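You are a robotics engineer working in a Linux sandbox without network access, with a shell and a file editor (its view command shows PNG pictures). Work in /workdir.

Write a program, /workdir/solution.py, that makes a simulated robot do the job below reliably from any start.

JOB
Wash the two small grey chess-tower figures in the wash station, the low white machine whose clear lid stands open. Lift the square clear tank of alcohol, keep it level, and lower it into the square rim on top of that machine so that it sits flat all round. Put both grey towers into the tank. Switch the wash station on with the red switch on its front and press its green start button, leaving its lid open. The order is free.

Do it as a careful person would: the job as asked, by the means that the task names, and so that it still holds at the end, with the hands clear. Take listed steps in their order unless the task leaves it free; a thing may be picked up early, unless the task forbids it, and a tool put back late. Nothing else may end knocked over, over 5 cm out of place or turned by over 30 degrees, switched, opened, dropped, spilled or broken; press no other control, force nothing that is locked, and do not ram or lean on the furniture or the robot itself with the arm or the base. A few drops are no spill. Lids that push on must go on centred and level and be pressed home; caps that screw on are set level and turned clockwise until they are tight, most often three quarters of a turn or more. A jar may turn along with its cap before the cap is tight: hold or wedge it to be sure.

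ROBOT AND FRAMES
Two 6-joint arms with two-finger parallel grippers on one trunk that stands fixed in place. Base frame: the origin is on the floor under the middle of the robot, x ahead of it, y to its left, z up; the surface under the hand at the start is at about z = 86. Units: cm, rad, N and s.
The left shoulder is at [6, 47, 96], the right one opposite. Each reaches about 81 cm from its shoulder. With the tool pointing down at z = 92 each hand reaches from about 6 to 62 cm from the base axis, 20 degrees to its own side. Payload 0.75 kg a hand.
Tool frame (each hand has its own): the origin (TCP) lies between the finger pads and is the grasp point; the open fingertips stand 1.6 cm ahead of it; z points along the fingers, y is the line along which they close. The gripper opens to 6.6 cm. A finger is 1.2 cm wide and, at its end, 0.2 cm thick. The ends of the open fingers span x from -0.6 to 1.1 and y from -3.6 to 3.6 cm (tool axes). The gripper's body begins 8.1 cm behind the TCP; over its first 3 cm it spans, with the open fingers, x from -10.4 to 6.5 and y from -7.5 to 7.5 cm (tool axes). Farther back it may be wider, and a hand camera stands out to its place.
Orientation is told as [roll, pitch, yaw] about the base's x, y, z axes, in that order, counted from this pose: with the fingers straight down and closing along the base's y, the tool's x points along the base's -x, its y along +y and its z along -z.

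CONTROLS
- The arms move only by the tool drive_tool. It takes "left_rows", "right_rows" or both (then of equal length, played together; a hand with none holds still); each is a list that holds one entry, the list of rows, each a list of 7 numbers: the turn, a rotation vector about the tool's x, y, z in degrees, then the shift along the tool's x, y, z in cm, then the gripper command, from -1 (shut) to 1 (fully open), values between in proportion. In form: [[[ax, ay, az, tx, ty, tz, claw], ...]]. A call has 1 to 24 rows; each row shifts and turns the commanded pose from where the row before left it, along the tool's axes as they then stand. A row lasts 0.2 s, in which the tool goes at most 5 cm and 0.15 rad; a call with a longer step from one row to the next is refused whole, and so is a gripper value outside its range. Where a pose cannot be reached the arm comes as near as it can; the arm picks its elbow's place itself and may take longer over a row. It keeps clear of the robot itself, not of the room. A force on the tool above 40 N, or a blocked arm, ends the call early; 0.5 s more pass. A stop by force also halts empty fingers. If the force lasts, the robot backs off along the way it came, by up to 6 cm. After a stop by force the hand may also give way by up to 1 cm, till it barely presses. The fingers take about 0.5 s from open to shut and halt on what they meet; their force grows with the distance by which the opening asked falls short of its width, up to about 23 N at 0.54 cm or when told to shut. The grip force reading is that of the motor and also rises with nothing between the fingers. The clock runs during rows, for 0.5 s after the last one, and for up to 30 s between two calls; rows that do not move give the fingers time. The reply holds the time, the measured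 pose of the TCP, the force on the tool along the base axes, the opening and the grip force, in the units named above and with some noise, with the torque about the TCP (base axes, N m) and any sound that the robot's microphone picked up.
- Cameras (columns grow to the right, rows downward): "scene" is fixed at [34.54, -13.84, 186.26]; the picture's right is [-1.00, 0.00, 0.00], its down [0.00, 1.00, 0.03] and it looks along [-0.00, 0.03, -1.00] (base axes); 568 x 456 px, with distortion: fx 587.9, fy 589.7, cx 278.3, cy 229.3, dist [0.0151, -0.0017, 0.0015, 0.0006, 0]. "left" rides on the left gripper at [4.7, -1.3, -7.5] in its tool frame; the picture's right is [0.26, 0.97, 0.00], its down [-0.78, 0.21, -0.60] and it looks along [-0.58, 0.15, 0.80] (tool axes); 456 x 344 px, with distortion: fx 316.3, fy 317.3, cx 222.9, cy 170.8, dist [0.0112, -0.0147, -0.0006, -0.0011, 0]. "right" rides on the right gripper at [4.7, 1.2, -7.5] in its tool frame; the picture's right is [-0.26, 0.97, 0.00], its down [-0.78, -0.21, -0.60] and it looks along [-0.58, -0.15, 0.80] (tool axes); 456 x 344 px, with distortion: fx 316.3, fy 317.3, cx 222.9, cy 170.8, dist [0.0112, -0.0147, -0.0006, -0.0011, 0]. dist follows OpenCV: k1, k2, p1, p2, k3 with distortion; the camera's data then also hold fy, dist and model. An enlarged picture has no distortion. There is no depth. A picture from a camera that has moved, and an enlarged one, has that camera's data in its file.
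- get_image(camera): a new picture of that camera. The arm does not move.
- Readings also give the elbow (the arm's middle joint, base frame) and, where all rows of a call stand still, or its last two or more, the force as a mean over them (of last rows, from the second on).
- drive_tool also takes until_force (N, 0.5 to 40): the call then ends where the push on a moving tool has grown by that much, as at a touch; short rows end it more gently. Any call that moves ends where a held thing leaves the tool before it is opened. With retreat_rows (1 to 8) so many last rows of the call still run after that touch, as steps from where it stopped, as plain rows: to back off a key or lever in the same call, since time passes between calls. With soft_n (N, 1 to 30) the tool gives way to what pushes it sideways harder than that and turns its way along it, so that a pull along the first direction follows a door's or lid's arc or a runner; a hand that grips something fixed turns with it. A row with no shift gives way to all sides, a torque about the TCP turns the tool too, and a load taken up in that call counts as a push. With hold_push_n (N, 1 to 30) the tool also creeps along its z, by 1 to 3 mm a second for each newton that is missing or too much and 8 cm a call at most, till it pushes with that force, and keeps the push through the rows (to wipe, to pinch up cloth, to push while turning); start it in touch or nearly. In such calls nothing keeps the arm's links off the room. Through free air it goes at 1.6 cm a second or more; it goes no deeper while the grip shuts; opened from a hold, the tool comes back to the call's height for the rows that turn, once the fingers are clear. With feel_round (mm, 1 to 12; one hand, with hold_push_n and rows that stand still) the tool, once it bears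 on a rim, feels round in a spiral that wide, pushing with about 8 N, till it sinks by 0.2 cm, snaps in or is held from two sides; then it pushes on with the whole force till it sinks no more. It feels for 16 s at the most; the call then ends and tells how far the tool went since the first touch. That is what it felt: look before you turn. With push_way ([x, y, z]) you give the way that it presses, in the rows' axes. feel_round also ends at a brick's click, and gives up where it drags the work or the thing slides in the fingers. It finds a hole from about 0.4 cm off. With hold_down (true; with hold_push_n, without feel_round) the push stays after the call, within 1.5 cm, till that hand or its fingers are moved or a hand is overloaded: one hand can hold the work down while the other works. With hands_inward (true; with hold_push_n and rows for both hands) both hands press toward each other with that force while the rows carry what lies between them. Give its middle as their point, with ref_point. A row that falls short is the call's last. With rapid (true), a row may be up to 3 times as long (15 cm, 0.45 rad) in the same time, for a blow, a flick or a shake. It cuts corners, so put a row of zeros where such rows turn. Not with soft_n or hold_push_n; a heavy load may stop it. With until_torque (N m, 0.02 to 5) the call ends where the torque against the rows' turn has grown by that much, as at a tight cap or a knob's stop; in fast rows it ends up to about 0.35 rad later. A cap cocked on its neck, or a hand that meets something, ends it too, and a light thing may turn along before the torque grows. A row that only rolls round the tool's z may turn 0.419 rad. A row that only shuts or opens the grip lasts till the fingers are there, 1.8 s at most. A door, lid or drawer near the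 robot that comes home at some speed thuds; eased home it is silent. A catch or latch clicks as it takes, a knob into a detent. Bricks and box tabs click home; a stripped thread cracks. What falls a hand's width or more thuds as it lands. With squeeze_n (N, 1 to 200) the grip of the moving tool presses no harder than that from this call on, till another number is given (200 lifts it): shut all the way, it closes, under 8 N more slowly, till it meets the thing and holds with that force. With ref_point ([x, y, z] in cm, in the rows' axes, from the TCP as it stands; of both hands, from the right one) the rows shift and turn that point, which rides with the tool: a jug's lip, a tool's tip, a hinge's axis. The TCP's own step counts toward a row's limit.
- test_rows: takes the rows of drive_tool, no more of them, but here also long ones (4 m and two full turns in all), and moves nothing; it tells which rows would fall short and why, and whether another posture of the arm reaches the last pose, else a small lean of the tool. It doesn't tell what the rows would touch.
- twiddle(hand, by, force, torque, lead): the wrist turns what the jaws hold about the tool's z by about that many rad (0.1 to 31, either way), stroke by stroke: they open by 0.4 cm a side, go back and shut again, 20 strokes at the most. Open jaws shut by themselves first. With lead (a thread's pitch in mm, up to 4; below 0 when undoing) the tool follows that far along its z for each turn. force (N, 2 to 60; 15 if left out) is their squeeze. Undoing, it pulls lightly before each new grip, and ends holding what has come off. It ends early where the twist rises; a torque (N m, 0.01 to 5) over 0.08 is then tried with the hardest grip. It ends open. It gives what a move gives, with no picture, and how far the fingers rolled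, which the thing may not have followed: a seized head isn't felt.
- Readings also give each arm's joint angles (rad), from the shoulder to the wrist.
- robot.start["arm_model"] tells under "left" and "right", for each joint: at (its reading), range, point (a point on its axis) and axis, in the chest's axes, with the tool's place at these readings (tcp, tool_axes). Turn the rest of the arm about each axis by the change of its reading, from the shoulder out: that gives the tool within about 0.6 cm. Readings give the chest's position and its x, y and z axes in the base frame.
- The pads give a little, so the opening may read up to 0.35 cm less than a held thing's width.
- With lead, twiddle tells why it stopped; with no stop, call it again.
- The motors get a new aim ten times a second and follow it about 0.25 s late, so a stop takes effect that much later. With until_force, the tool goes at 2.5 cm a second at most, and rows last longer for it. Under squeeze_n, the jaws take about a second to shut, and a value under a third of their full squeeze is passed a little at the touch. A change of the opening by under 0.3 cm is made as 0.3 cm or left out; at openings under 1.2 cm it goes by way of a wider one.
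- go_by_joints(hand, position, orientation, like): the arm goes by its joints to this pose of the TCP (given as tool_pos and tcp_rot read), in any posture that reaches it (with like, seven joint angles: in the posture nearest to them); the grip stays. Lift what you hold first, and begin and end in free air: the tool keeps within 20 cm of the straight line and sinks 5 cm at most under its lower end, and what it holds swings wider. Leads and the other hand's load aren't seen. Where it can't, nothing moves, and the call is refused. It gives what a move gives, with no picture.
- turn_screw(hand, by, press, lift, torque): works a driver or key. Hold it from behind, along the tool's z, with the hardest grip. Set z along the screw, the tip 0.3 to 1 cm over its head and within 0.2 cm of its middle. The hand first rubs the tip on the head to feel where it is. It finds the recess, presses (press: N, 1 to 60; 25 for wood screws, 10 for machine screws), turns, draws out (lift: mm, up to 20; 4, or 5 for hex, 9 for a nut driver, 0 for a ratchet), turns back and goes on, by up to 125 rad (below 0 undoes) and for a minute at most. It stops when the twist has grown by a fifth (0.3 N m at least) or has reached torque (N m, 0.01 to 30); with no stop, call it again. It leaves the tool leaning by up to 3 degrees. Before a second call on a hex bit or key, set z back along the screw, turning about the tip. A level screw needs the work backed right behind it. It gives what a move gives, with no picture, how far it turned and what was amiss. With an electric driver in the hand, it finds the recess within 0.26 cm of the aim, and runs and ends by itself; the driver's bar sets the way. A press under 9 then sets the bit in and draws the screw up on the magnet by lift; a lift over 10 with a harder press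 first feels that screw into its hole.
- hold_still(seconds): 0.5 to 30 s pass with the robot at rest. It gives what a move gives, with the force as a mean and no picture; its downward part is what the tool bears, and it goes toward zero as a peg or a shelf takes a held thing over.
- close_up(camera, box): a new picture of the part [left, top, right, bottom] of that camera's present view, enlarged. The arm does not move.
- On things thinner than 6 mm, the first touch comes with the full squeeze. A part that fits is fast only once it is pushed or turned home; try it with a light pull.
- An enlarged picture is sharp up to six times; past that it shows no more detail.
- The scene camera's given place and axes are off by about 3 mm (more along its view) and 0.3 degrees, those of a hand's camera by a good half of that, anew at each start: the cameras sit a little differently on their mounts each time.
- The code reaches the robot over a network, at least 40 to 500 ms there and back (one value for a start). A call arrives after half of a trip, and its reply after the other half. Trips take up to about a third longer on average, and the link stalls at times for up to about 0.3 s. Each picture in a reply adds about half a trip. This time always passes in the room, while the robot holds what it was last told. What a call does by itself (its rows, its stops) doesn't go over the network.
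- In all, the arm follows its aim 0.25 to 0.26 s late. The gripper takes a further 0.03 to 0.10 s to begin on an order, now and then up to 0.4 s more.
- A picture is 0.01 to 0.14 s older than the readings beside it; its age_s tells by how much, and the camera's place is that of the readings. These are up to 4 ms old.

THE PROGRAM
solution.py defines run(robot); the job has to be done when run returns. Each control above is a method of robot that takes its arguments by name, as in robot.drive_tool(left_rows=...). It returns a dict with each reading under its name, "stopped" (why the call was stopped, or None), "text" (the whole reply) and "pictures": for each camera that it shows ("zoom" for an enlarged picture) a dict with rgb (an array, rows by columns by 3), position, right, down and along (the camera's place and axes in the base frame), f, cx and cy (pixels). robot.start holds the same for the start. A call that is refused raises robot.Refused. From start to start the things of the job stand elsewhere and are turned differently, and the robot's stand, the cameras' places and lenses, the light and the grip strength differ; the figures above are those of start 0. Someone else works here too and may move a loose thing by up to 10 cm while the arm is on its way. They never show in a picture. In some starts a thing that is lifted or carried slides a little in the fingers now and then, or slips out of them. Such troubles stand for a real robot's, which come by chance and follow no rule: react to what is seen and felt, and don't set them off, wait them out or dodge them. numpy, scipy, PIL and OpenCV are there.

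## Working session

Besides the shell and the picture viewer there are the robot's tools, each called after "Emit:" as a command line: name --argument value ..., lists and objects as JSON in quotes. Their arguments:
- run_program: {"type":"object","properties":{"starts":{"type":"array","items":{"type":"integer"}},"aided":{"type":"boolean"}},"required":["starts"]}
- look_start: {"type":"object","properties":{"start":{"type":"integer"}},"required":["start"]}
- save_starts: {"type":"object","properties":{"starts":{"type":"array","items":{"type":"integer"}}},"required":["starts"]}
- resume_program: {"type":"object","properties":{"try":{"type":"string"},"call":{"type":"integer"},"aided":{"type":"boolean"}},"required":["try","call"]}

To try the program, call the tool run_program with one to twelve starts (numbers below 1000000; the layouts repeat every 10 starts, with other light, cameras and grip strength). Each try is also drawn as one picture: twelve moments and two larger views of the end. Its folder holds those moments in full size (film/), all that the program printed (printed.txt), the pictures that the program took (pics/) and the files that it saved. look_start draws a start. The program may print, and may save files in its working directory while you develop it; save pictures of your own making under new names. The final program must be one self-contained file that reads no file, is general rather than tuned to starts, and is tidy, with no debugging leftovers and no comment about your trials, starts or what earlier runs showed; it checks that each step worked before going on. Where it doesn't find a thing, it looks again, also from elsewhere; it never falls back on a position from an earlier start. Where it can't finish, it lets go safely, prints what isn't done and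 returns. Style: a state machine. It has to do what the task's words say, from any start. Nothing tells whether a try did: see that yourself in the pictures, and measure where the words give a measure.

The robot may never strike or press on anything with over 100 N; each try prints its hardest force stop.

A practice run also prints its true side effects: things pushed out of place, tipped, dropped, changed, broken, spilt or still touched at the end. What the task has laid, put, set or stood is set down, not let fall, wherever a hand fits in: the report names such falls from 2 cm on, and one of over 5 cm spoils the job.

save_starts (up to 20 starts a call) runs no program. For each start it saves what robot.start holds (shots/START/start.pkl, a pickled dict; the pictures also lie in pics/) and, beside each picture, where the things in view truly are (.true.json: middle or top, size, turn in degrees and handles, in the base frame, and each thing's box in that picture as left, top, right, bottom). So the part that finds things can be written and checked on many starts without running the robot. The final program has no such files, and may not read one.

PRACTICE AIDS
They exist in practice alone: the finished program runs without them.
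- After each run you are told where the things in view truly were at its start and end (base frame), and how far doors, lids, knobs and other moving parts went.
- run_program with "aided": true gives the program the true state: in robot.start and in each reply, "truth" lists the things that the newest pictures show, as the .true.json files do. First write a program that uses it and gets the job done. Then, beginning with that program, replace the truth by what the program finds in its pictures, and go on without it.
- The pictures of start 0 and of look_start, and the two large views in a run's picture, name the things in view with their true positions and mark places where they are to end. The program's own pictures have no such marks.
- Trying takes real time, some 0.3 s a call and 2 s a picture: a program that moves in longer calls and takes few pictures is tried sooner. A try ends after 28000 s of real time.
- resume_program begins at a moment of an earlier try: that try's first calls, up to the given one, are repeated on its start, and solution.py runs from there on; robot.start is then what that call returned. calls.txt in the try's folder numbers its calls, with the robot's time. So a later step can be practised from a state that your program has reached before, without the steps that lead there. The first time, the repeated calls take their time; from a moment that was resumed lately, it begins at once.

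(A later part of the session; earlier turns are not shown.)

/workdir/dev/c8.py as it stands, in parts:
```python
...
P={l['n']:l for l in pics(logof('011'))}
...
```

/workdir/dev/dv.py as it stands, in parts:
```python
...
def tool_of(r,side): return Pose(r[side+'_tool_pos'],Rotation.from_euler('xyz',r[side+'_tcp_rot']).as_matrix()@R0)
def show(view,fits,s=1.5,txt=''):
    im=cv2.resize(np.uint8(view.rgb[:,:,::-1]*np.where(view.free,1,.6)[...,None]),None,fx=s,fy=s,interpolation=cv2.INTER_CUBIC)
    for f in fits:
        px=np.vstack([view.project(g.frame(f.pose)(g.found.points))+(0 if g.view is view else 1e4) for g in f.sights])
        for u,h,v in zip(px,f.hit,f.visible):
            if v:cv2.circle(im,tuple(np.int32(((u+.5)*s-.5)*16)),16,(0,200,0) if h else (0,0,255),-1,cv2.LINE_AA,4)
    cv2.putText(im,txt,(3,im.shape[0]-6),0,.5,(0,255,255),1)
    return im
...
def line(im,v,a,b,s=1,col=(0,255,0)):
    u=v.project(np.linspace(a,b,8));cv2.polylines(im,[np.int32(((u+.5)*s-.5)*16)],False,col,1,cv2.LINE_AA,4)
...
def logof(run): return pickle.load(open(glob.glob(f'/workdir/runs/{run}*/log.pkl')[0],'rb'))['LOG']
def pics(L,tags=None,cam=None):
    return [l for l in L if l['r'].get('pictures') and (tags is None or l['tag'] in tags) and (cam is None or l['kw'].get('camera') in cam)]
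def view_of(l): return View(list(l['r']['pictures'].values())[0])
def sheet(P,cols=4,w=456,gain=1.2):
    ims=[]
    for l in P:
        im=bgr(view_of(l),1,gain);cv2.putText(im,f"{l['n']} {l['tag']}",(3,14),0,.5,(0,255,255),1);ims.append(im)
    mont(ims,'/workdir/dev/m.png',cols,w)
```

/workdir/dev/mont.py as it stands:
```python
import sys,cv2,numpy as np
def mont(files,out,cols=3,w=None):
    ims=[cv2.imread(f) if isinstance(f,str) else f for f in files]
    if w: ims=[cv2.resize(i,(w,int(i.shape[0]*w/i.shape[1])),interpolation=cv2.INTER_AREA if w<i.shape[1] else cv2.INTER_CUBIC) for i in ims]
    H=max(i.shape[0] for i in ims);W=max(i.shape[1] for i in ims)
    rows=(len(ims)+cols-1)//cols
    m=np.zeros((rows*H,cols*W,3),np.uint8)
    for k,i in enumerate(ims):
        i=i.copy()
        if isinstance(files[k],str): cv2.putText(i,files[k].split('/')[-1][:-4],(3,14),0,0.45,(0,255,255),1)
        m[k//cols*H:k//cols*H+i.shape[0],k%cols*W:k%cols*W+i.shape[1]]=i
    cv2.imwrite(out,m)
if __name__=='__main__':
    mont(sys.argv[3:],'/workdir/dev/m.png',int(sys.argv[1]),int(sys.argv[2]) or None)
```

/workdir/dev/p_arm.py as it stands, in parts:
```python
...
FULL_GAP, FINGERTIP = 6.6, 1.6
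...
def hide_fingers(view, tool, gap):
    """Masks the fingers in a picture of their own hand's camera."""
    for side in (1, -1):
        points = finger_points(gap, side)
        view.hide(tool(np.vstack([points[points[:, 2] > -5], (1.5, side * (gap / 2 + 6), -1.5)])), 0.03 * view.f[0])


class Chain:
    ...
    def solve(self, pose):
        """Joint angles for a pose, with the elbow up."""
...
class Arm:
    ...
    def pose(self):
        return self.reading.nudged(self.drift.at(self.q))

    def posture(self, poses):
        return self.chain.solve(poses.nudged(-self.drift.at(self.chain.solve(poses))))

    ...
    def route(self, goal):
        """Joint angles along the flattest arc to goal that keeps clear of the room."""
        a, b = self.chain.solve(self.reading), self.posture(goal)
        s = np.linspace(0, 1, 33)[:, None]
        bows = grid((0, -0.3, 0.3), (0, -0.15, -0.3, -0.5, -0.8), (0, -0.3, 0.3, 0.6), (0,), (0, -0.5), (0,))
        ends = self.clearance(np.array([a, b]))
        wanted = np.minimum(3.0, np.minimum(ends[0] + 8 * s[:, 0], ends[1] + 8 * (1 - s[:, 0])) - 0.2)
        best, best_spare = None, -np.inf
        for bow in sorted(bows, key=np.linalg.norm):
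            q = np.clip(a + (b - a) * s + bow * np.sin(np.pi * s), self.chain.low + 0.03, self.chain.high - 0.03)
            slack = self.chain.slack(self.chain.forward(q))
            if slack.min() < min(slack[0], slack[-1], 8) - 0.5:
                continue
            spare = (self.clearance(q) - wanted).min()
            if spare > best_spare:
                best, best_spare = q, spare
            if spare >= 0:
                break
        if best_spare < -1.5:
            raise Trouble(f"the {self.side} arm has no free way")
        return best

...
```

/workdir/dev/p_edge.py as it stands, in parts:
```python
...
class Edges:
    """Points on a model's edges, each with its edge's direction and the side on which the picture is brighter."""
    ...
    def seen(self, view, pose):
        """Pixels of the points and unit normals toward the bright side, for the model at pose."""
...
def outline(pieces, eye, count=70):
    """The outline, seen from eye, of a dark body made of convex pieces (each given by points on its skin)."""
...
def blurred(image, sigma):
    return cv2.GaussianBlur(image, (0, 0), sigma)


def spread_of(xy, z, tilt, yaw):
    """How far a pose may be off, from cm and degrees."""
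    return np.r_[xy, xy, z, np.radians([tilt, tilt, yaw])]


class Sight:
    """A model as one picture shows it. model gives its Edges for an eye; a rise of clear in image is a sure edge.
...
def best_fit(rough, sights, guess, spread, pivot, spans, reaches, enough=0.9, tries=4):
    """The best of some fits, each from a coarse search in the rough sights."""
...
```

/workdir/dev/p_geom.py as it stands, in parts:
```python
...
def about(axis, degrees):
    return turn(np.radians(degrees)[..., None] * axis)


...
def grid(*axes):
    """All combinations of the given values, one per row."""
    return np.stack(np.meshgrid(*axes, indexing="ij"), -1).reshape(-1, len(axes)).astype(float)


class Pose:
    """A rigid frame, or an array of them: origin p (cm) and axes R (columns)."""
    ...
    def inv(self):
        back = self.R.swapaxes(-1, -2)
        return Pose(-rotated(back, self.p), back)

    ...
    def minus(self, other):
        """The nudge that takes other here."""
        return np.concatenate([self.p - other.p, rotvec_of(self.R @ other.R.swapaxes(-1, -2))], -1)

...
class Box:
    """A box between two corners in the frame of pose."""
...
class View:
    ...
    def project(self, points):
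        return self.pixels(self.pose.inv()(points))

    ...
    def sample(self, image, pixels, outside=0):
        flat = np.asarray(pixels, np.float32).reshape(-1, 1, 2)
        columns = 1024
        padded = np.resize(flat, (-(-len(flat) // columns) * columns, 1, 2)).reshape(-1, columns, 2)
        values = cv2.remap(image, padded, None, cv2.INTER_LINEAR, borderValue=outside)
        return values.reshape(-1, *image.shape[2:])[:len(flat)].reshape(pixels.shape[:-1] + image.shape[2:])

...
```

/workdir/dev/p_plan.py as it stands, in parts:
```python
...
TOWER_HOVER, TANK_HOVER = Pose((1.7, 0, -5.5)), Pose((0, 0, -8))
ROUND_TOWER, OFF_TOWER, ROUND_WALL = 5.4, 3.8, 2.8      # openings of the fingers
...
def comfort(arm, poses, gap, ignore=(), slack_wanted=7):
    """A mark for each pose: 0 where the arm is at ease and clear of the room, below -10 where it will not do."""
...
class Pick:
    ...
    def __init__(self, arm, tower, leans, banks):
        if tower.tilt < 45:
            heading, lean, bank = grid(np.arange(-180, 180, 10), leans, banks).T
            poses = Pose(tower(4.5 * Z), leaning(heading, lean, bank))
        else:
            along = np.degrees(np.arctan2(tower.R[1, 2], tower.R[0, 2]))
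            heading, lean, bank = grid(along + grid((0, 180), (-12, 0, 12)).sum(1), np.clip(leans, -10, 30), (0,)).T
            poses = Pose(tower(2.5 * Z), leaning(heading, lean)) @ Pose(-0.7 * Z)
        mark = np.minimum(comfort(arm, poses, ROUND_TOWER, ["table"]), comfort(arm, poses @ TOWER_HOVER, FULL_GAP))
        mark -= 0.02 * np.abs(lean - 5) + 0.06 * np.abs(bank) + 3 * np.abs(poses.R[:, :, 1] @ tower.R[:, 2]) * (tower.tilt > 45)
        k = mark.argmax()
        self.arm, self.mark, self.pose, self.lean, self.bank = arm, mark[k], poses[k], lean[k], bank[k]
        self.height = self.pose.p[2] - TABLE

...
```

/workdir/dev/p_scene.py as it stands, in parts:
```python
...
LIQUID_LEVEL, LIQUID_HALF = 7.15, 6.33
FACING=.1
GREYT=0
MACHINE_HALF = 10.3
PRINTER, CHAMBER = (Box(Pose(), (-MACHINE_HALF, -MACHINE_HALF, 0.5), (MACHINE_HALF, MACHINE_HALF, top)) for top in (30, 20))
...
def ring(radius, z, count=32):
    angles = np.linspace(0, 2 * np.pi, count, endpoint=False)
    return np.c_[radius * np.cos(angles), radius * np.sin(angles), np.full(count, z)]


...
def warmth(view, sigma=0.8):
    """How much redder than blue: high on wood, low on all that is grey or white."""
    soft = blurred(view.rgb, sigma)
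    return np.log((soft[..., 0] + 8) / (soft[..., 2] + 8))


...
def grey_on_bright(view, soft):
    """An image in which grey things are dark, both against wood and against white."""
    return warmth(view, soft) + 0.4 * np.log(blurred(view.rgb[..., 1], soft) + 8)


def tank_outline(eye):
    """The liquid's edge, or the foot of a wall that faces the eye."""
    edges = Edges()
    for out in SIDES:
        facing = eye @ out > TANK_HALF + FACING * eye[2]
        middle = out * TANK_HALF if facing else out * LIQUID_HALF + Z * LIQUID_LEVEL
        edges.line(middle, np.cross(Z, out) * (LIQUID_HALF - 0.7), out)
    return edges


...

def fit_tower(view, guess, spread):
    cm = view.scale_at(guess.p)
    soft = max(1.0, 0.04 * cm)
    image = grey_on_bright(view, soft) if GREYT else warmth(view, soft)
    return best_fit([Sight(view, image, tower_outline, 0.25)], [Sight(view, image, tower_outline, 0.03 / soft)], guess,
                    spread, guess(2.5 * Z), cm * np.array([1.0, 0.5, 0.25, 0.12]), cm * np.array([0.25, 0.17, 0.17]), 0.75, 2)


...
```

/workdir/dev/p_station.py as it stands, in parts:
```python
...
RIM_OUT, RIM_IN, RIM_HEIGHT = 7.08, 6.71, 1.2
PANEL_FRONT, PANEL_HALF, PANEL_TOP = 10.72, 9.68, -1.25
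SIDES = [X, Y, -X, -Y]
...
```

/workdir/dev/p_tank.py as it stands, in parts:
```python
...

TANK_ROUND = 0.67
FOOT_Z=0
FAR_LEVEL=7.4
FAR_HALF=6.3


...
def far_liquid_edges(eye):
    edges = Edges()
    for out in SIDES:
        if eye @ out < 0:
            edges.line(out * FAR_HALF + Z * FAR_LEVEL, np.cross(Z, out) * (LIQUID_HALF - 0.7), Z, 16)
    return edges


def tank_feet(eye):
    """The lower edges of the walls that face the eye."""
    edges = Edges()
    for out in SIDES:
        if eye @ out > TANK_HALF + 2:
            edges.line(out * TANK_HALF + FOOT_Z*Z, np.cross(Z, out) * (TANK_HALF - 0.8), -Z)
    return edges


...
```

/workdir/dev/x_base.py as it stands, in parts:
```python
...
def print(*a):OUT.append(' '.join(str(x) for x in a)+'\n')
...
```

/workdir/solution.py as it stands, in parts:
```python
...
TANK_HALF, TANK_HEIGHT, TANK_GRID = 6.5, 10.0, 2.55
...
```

View /workdir/start0/pics/000_scene.png

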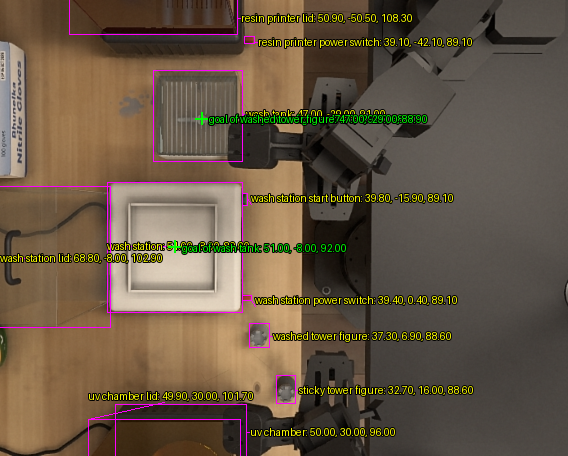

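```bash
cd /workdir/dev; df -h /workdir | tail -1; cat c7.py c8.py; cat > d1.py <<'E'
from dv import *
L=logof('011');P=pics(L,('switch','slide','button','press','end'))
print([(l['n'],l['tag'],l['kw'].get('camera')) for l in P])
for l in P:
    if l['kw']['camera']=='right':print(l['n'],l['tag'],np.array(l['last']['right_tool_pos'])-[51,-13,92],l['last']['right_finger_gap'],l['last']['right_contact_force'])
sheet([l for l in P if l['kw']['camera']=='right' and (l['last']['right_finger_gap']>3 or l['n'] in (P[3]['n'],P[-8]['n']))],3,456)
E
python d1.py
```

```text
/dev/vda        252G  2.1G   80G   3% /
from dv import *
ims=[]
for i in range(20):
    t0=time.time();st=shot(i);v=View(st['pictures']['scene']);sx,sy=ST[i%10]
    for side in('left','right'):
        T=tool_of(st,side);v.hide(T(np.vstack([HAND_SKIN,finger_points(6.6,1),finger_points(6.6,-1)])),4)
    G=spot_station(v);t1=time.time();f=fit_station(v,G,spread_of(1,.01,.01,4),G.p,.3);S=f.pose;fr=table_front(v,S);t2=time.time()
    M={k:find_machine(v,S,**m) for k,m in MACHINES.items()};t3=time.time();K=spot_tank(v,S,fr);t4=time.time();g=K and fit_tank(v,K,spread_of(1,.01,.01,6),K.p)
    print(i,G.p[:2]-[sx,sy],'%.0f'%G.yaw,S.p[:2]-[sx,sy],'%.1f %.2f'%(S.yaw,f.share),fr,[m and S.inv()(m.p)[:2] for m in M.values()],K and (S.inv()(K.p)[:2],K.yaw.round(),S.inv()(g.pose.p)[:2]-[-4,-21],g.pose.yaw.round(1),g.share.round(2)),np.diff([t0,t1,t2,t3,t4,time.time()]).round(1))
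    im=show(v,[f]+[g]*bool(g),1,str(i))
    for k,m in M.items():
        if m:h,b,t=MACHINES[k]['hood'];wire(im,v,Box(m,(-h,-h,b),(h,h,t)))
    ims.append(im)
mont(ims,'m.png',5,390)
from dv import *
ims=[]
def panel(v,K,s):
    w=warmth(v,.6*max(1,3/s));u=v.project(K([[0,0,5]]))[0];r=int(v.f[0]/np.linalg.norm(K.p-v.pose.p)*13)
    for k,im in enumerate((bgr(v,s,1.3),cv2.resize(cv2.cvtColor(np.uint8(np.clip(w*400-10,0,255)),cv2.COLOR_GRAY2BGR),None,fx=s,fy=s,interpolation=cv2.INTER_CUBIC))):
        if k:
            for z,h,c in((0,6.5,(0,0,255)),(7.5,6.2,(0,255,0)),(10,6.5,(255,128,0))):dot(im,v,K(square(h,z,5)),s,c,1.6*r*s/160)
        im=cv2.copyMakeBorder(im,900,900,900,900,0);c=np.int32(u*s)+900;ims.append(im[c[1]-r*s:c[1]+r*s,c[0]-r*s:c[0]+r*s])
for i in(1,14,16,19,13,6):
    v=View(shot(i)['pictures']['scene']);G=Pose([*ST[i%10],92]);S=fit_station(v,G,spread_of(1,.01,.01,1),G.p,.3).pose;panel(v,S@Pose([-4,-21,-6]),4)
P={l['n']:l for l in pics(logof('011'))}
panel(view_of(P[5]),Pose([47+.95,-34-.55,86]),2);panel(view_of(P[123]),Pose([46.7+.95,-34.2-.55,86],about(Z,-1)),2)
l={l['n']:l for l in pics(logof('009_start4'))}[7];v=view_of(l);T=tool_of(l['last'],'right');v.pose=T.nudged(np.r_[.2,0,-.3,.012,-.035,0])@T.inv()@v.pose;K=Pose([47,-29,86]);w=warmth(v,1)
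im=cv2.cvtColor(np.uint8(np.clip(w*400-10,0,255)),cv2.COLOR_GRAY2BGR)
for z,h,c in((0,6.5,(0,0,255)),(7.5,6.2,(0,255,0)),(10,6.5,(255,128,0))):dot(im,v,K(square(h,z,10)),1,c,2)
ims+=[bgr(v),im]
mont(ims,'m.png',6,320)
[(178, 'switch', 'right'), (181, 'switch', 'right'), (186, 'switch', 'right'), (188, 'switch', 'right'), (190, 'switch', 'right'), (197, 'switch', 'right'), (198, 'switch', 'scene'), (202, 'button', 'right'), (205, 'button', 'right'), (208, 'button', 'right'), (210, 'button', 'right'), (212, 'button', 'right'), (214, 'button', 'right'), (216, 'button', 'right'), (218, 'button', 'right'), (220, 'button', 'right'), (225, 'end', 'right'), (226, 'end', 'scene'), (228, 'end', 'right'), (230, 'end', 'left'), (231, 'end', 'scene'), (232, 'end', 'left'), (233, 'end', 'scene')]
178 switch [-17.85   8.7    2.03] 6.58 [-4.3, -15.9, -0.2]
181 switch [-15.22  10.74   0.34] 6.58 [-7.3, -18.7, 0.3]
186 switch [-12.3   10.43  -3.01] 0.0 [1.5, 1.8, 1.7]
188 switch [-12.4   10.2   -3.36] 0.0 [8.5, 20.8, -0.4]
190 switch [-12.64  10.05  -3.35] 0.0 [11.7, 30.4, -1.3]
197 switch [-16.75  10.34   1.71] 6.58 [3.2, 6.5, -5.9]
202 button [-18.62  -8.13   1.4 ] 6.58 [-1.7, -5.2, 1.2]
205 button [-15.94  -7.98  -0.34] 6.58 [-7.5, -10.4, 0.7]
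208 button [-14.19  -7.94  -2.59] 0.0 [-8.4, -8.7, 2.1]
210 button [-13.51  -8.04  -2.72] 0.0 [-8.8, -9.3, 3.1]
212 button [-12.94  -7.99  -2.69] 0.0 [-8.1, -8.7, 2.8]
214 button [-12.29  -7.95  -2.71] 0.0 [-8.1, -10.0, 3.0]
216 button [-11.9   -7.87  -2.97] 0.0 [-14.2, -12.0, 2.1]
218 button [-11.63  -7.73  -3.03] 0.0 [-18.8, -11.0, 2.1]
220 button [-11.17  -7.9   -3.15] 0.0 [-19.2, -11.1, 3.2]
225 end [-21.44  -7.98   1.77] 6.59 [4.6, 7.6, -4.1]
228 end [-18.06  -0.08   1.34] 6.59 [-5.6, -12.1, -1.0]
```

View /workdir/dev/m.png

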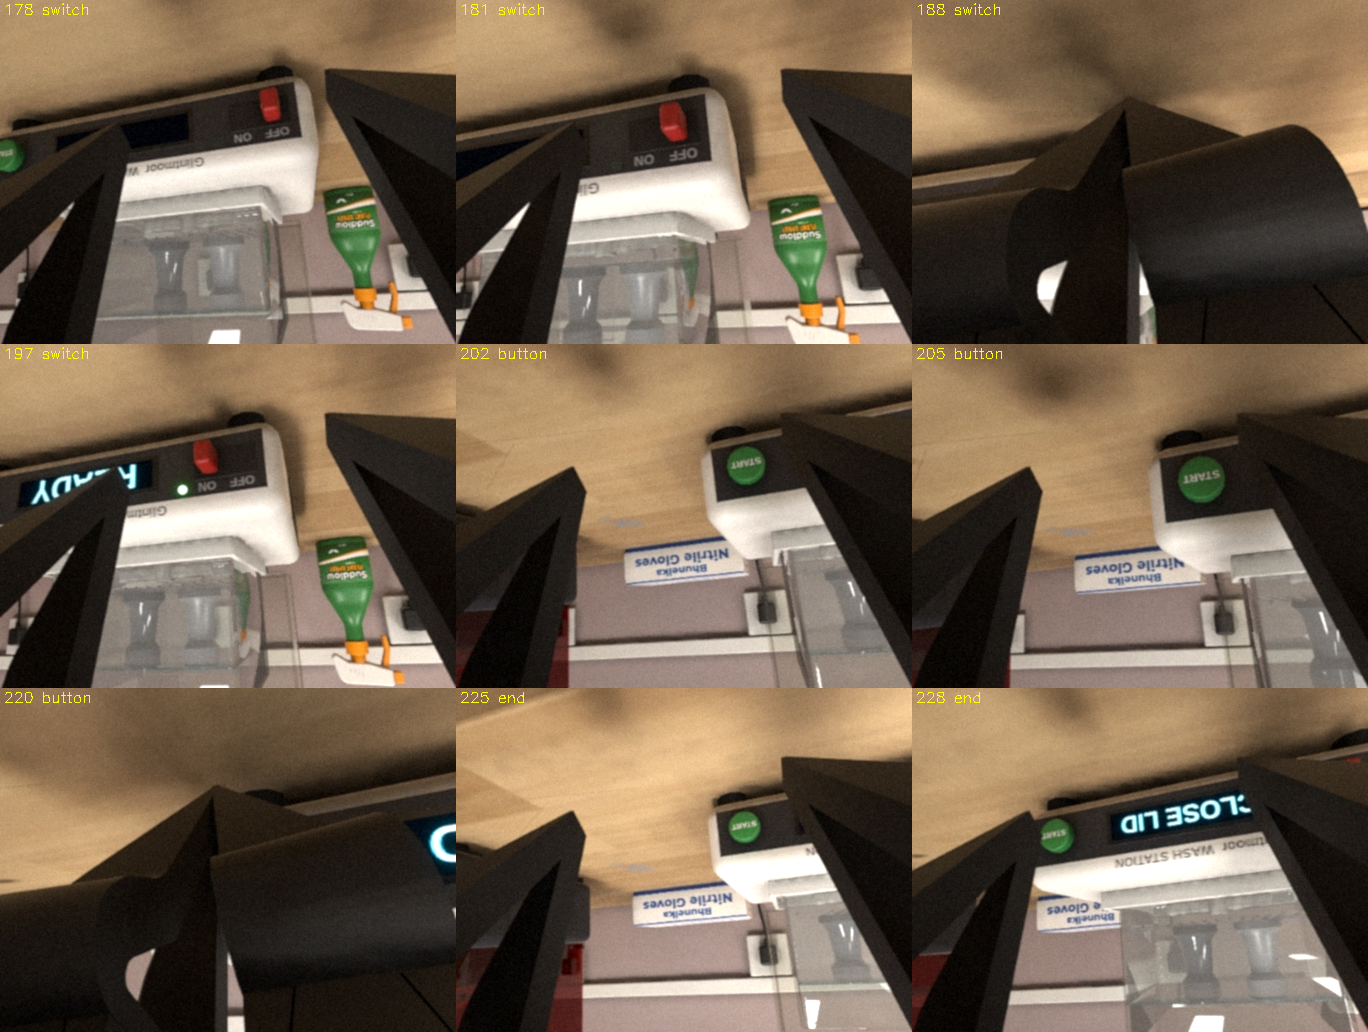

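```bash
cd /workdir/dev; mkdir -p old/ctx5; cp p_*.py old/ctx5/
python - <<'E'
import re
def sub(f,a,b):
    s=open(f).read(); assert s.count(a)==1,(f,a,s.count(a)); open(f,'w').write(s.replace(a,b))
sub('p_scene.py','FACING=.1\nGREYT=0\n','')
sub('p_scene.py','''    """The liquid's edge, or the foot of a wall that faces the eye."""
    edges = Edges()
    for out in SIDES:
        facing = eye @ out > TANK_HALF + FACING * eye[2]
        middle = out * TANK_HALF if facing else out * LIQUID_HALF + Z * LIQUID_LEVEL
        edges.line(middle, np.cross(Z, out) * (LIQUID_HALF - 0.7), out)
''','''    """The liquid's edge, or the foot of a wall that faces the eye."""
    edges = Edges()
    for out in SIDES:
        facing = eye @ out > TANK_HALF + 0.5 * eye[2]
        middle = out * TANK_HALF if facing else out * LIQUID_HALF + Z * LIQUID_LEVEL
        edges.line(middle, np.cross(Z, out) * (LIQUID_HALF - 0.7), out)
''')
sub('p_scene.py','image = grey_on_bright(view, soft) if GREYT else warmth(view, soft)','image = warmth(view, soft)')
sub('p_scene.py','def fit_tower(view, guess, spread):','def fit_tower(view, guess, spread):')
sub('p_tank.py','TANK_ROUND = 0.67\nFOOT_Z=0\nFAR_LEVEL=7.4\nFAR_HALF=6.3\n','TANK_ROUND = 0.67\nFULL_LEVEL = 7.35       # of the liquid, with the towers in it\n')
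sub('p_tank.py','out * FAR_HALF + Z * FAR_LEVEL','out * LIQUID_HALF + Z * FULL_LEVEL')
sub('p_tank.py','out * TANK_HALF + FOOT_Z*Z,','out * TANK_HALF,')
sub('p_arm.py','a, b = self.chain.solve(self.reading), self.posture(goal)','a, b = self.chain.solve(self.aim), self.posture(goal)')
sub('p_plan.py','comfort(arm, poses, ROUND_TOWER, ["table"]), comfort(arm, poses @ TOWER_HOVER, FULL_GAP))','comfort(arm, poses, ROUND_TOWER, ["table", "target"]),\n                          comfort(arm, poses @ TOWER_HOVER, FULL_GAP, ["target"]))')
E
cat > p_panel.py <<'E'


# ---------------------------------------------------------------- the station's controls

PANEL_BOTTOM = -4.4
SWITCH_OFF, SWITCH_TRAVEL = np.array([-11.6, 8.4, -2.9]), 1.4
BUTTON_FACE, BUTTON_RADIUS = np.array([-11.5, -7.9, -2.9]), 1.0
DISPLAY = Box(Pose(), (-PANEL_FRONT, -5.5, -4.2), (-PANEL_FRONT, 4.2, -1.5))
RED, GREEN = 0, 1


def panel_edges(eye):
    """Where the dark front panel meets the white body."""
    edges = Edges().line(-X * PANEL_FRONT + Z * PANEL_TOP, Y * (PANEL_HALF - 0.4), Z, 40)
    for side in (Y, -Y):
        edges.line(-X * PANEL_FRONT + side * PANEL_HALF + Z * (PANEL_TOP - 1.4), 1.1 * Z, side, 10)
    return edges


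def faint_front_edges(eye):
    """The panel's foot, and the far edge of the rim's top."""
    edges = Edges().line(-X * PANEL_FRONT + Z * PANEL_BOTTOM, Y * (PANEL_HALF - 0.4), -Z, 40)
    return edges.line(-X * RIM_IN + Z * RIM_HEIGHT, Y * (RIM_IN - 0.5), -Z, 30)


def button_outline(eye):
    return outline([Pose(BUTTON_FACE, about(Y, 90))(np.vstack([ring(BUTTON_RADIUS, 0), ring(BUTTON_RADIUS, 0.7)]))], eye, 30)


def tint(view, channel):
    """How much one colour channel outweighs the others."""
    soft = np.log(blurred(view.rgb, 0.8) + 12)
    return soft[..., channel] - np.delete(soft, channel, 2).max(2)


def fit_panel(view, guess, spread, pivot):
    light = np.log(blurred(view.rgb.mean(2), 0.7) + 12)
    green = -tint(view, GREEN)
    rough = [Sight(view, light, panel_edges, 1.0), Sight(view, green, button_outline, 0.8)]
    fine = [Sight(view, light, panel_edges, 0.1), Sight(view, light, faint_front_edges, 0.03),
            Sight(view, green, button_outline, 0.04)]
    return best_fit(rough, fine, guess, spread, pivot, (14, 8, 4, 2.5), (6, 4, 3, 3), 0.85)


def on_front(view, station, image, x, ys, zs):
    """The (y, z) of those points of an upright plane at the station's front at which image is set."""
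    points = grid((x,), np.arange(*ys, 0.05), np.arange(*zs, 0.05))
    return points[view.sample(np.float32(image) * view.free, view.project(station(points))) > 0.5, 1:]


def switch_slid(view, station):
    """How far the red switch stands from OFF, or None where it is not seen."""
    red = on_front(view, station, tint(view, RED) > 0.55, SWITCH_OFF[0], (5, 10.5), (-4.2, -1.5))
    return SWITCH_OFF[1] - np.median(red[:, 0]) if len(red) > 150 else None


def lettering(view, station):
    """The height of the letters that the display shows, 0 where it is dark."""
    r, _, b = blurred(view.rgb, 0.8).transpose(2, 0, 1)
    lit = on_front(view, station, (b > 80) & (b > r + 15), *DISPLAY.low[:1], *zip(DISPLAY.low[1:], DISPLAY.high[1:]))
    return np.ptp(np.percentile(lit[:, 1], (4, 96))) if len(lit) > 200 else 0.0
E
cat > d2.py <<'E'
from dv import *
L=logof('011');P={l['n']:l for l in pics(L)};S=Pose([51,-13,92]);ims=[]
for n in(178,181,197,202,205,225,228):
    l=P[n];v=view_of(l);T=tool_of(l['last'],'right');hide_fingers(v,T,6.6)
    f=fit_panel(v,S,spread_of(1,1,3,3),T.p);e=(S@f.pose.inv()@T).minus(T)
    print(n,'%.2f'%f.share,f.visible.sum(),e[:3],np.degrees(e[3:]),np.sqrt(np.diag(f.doubt))[:3],switch_slid(v,f.pose),round(lettering(v,f.pose),2));ims.append(show(v,[f],1,str(n)))
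mont(ims,'m.png',4,456)
E
python d2.py
```

```text
178 0.95 78 [ 0.15 -1.39 -0.32] [ 0.45  8.72 -2.53] [0.17 0.21 0.13] 1.2434497875801753e-14 0.0
181 0.74 50 [-0.74 -1.27 -0.81] [ 0.7   1.46 -2.62] [0.74 0.31 0.34] 0.10000000000001208 0.0
197 0.78 67 [-1.04 -1.21 -0.76] [ 0.6   2.2  -2.49] [0.96 0.4  0.4 ] 1.6000000000000068 0.0
202 0.88 58 [-0.21 -1.45 -0.67] [ 0.27  5.3  -4.13] [0.21 0.46 0.26] None 0.0
205 0.84 57 [-0.39 -1.9  -0.88] [ 0.92  1.91 -1.06] [0.23 0.3  0.25] None 0.0
225 0.85 61 [-0.94 -0.96 -0.7 ] [ 0.47  5.89 -5.08] [0.29 0.66 0.4 ] None 0.0
228 0.73 90 [-1.54 -0.69 -0.71] [ 1.02  3.44 -4.32] [0.61 0.52 0.36] None 1.05
```

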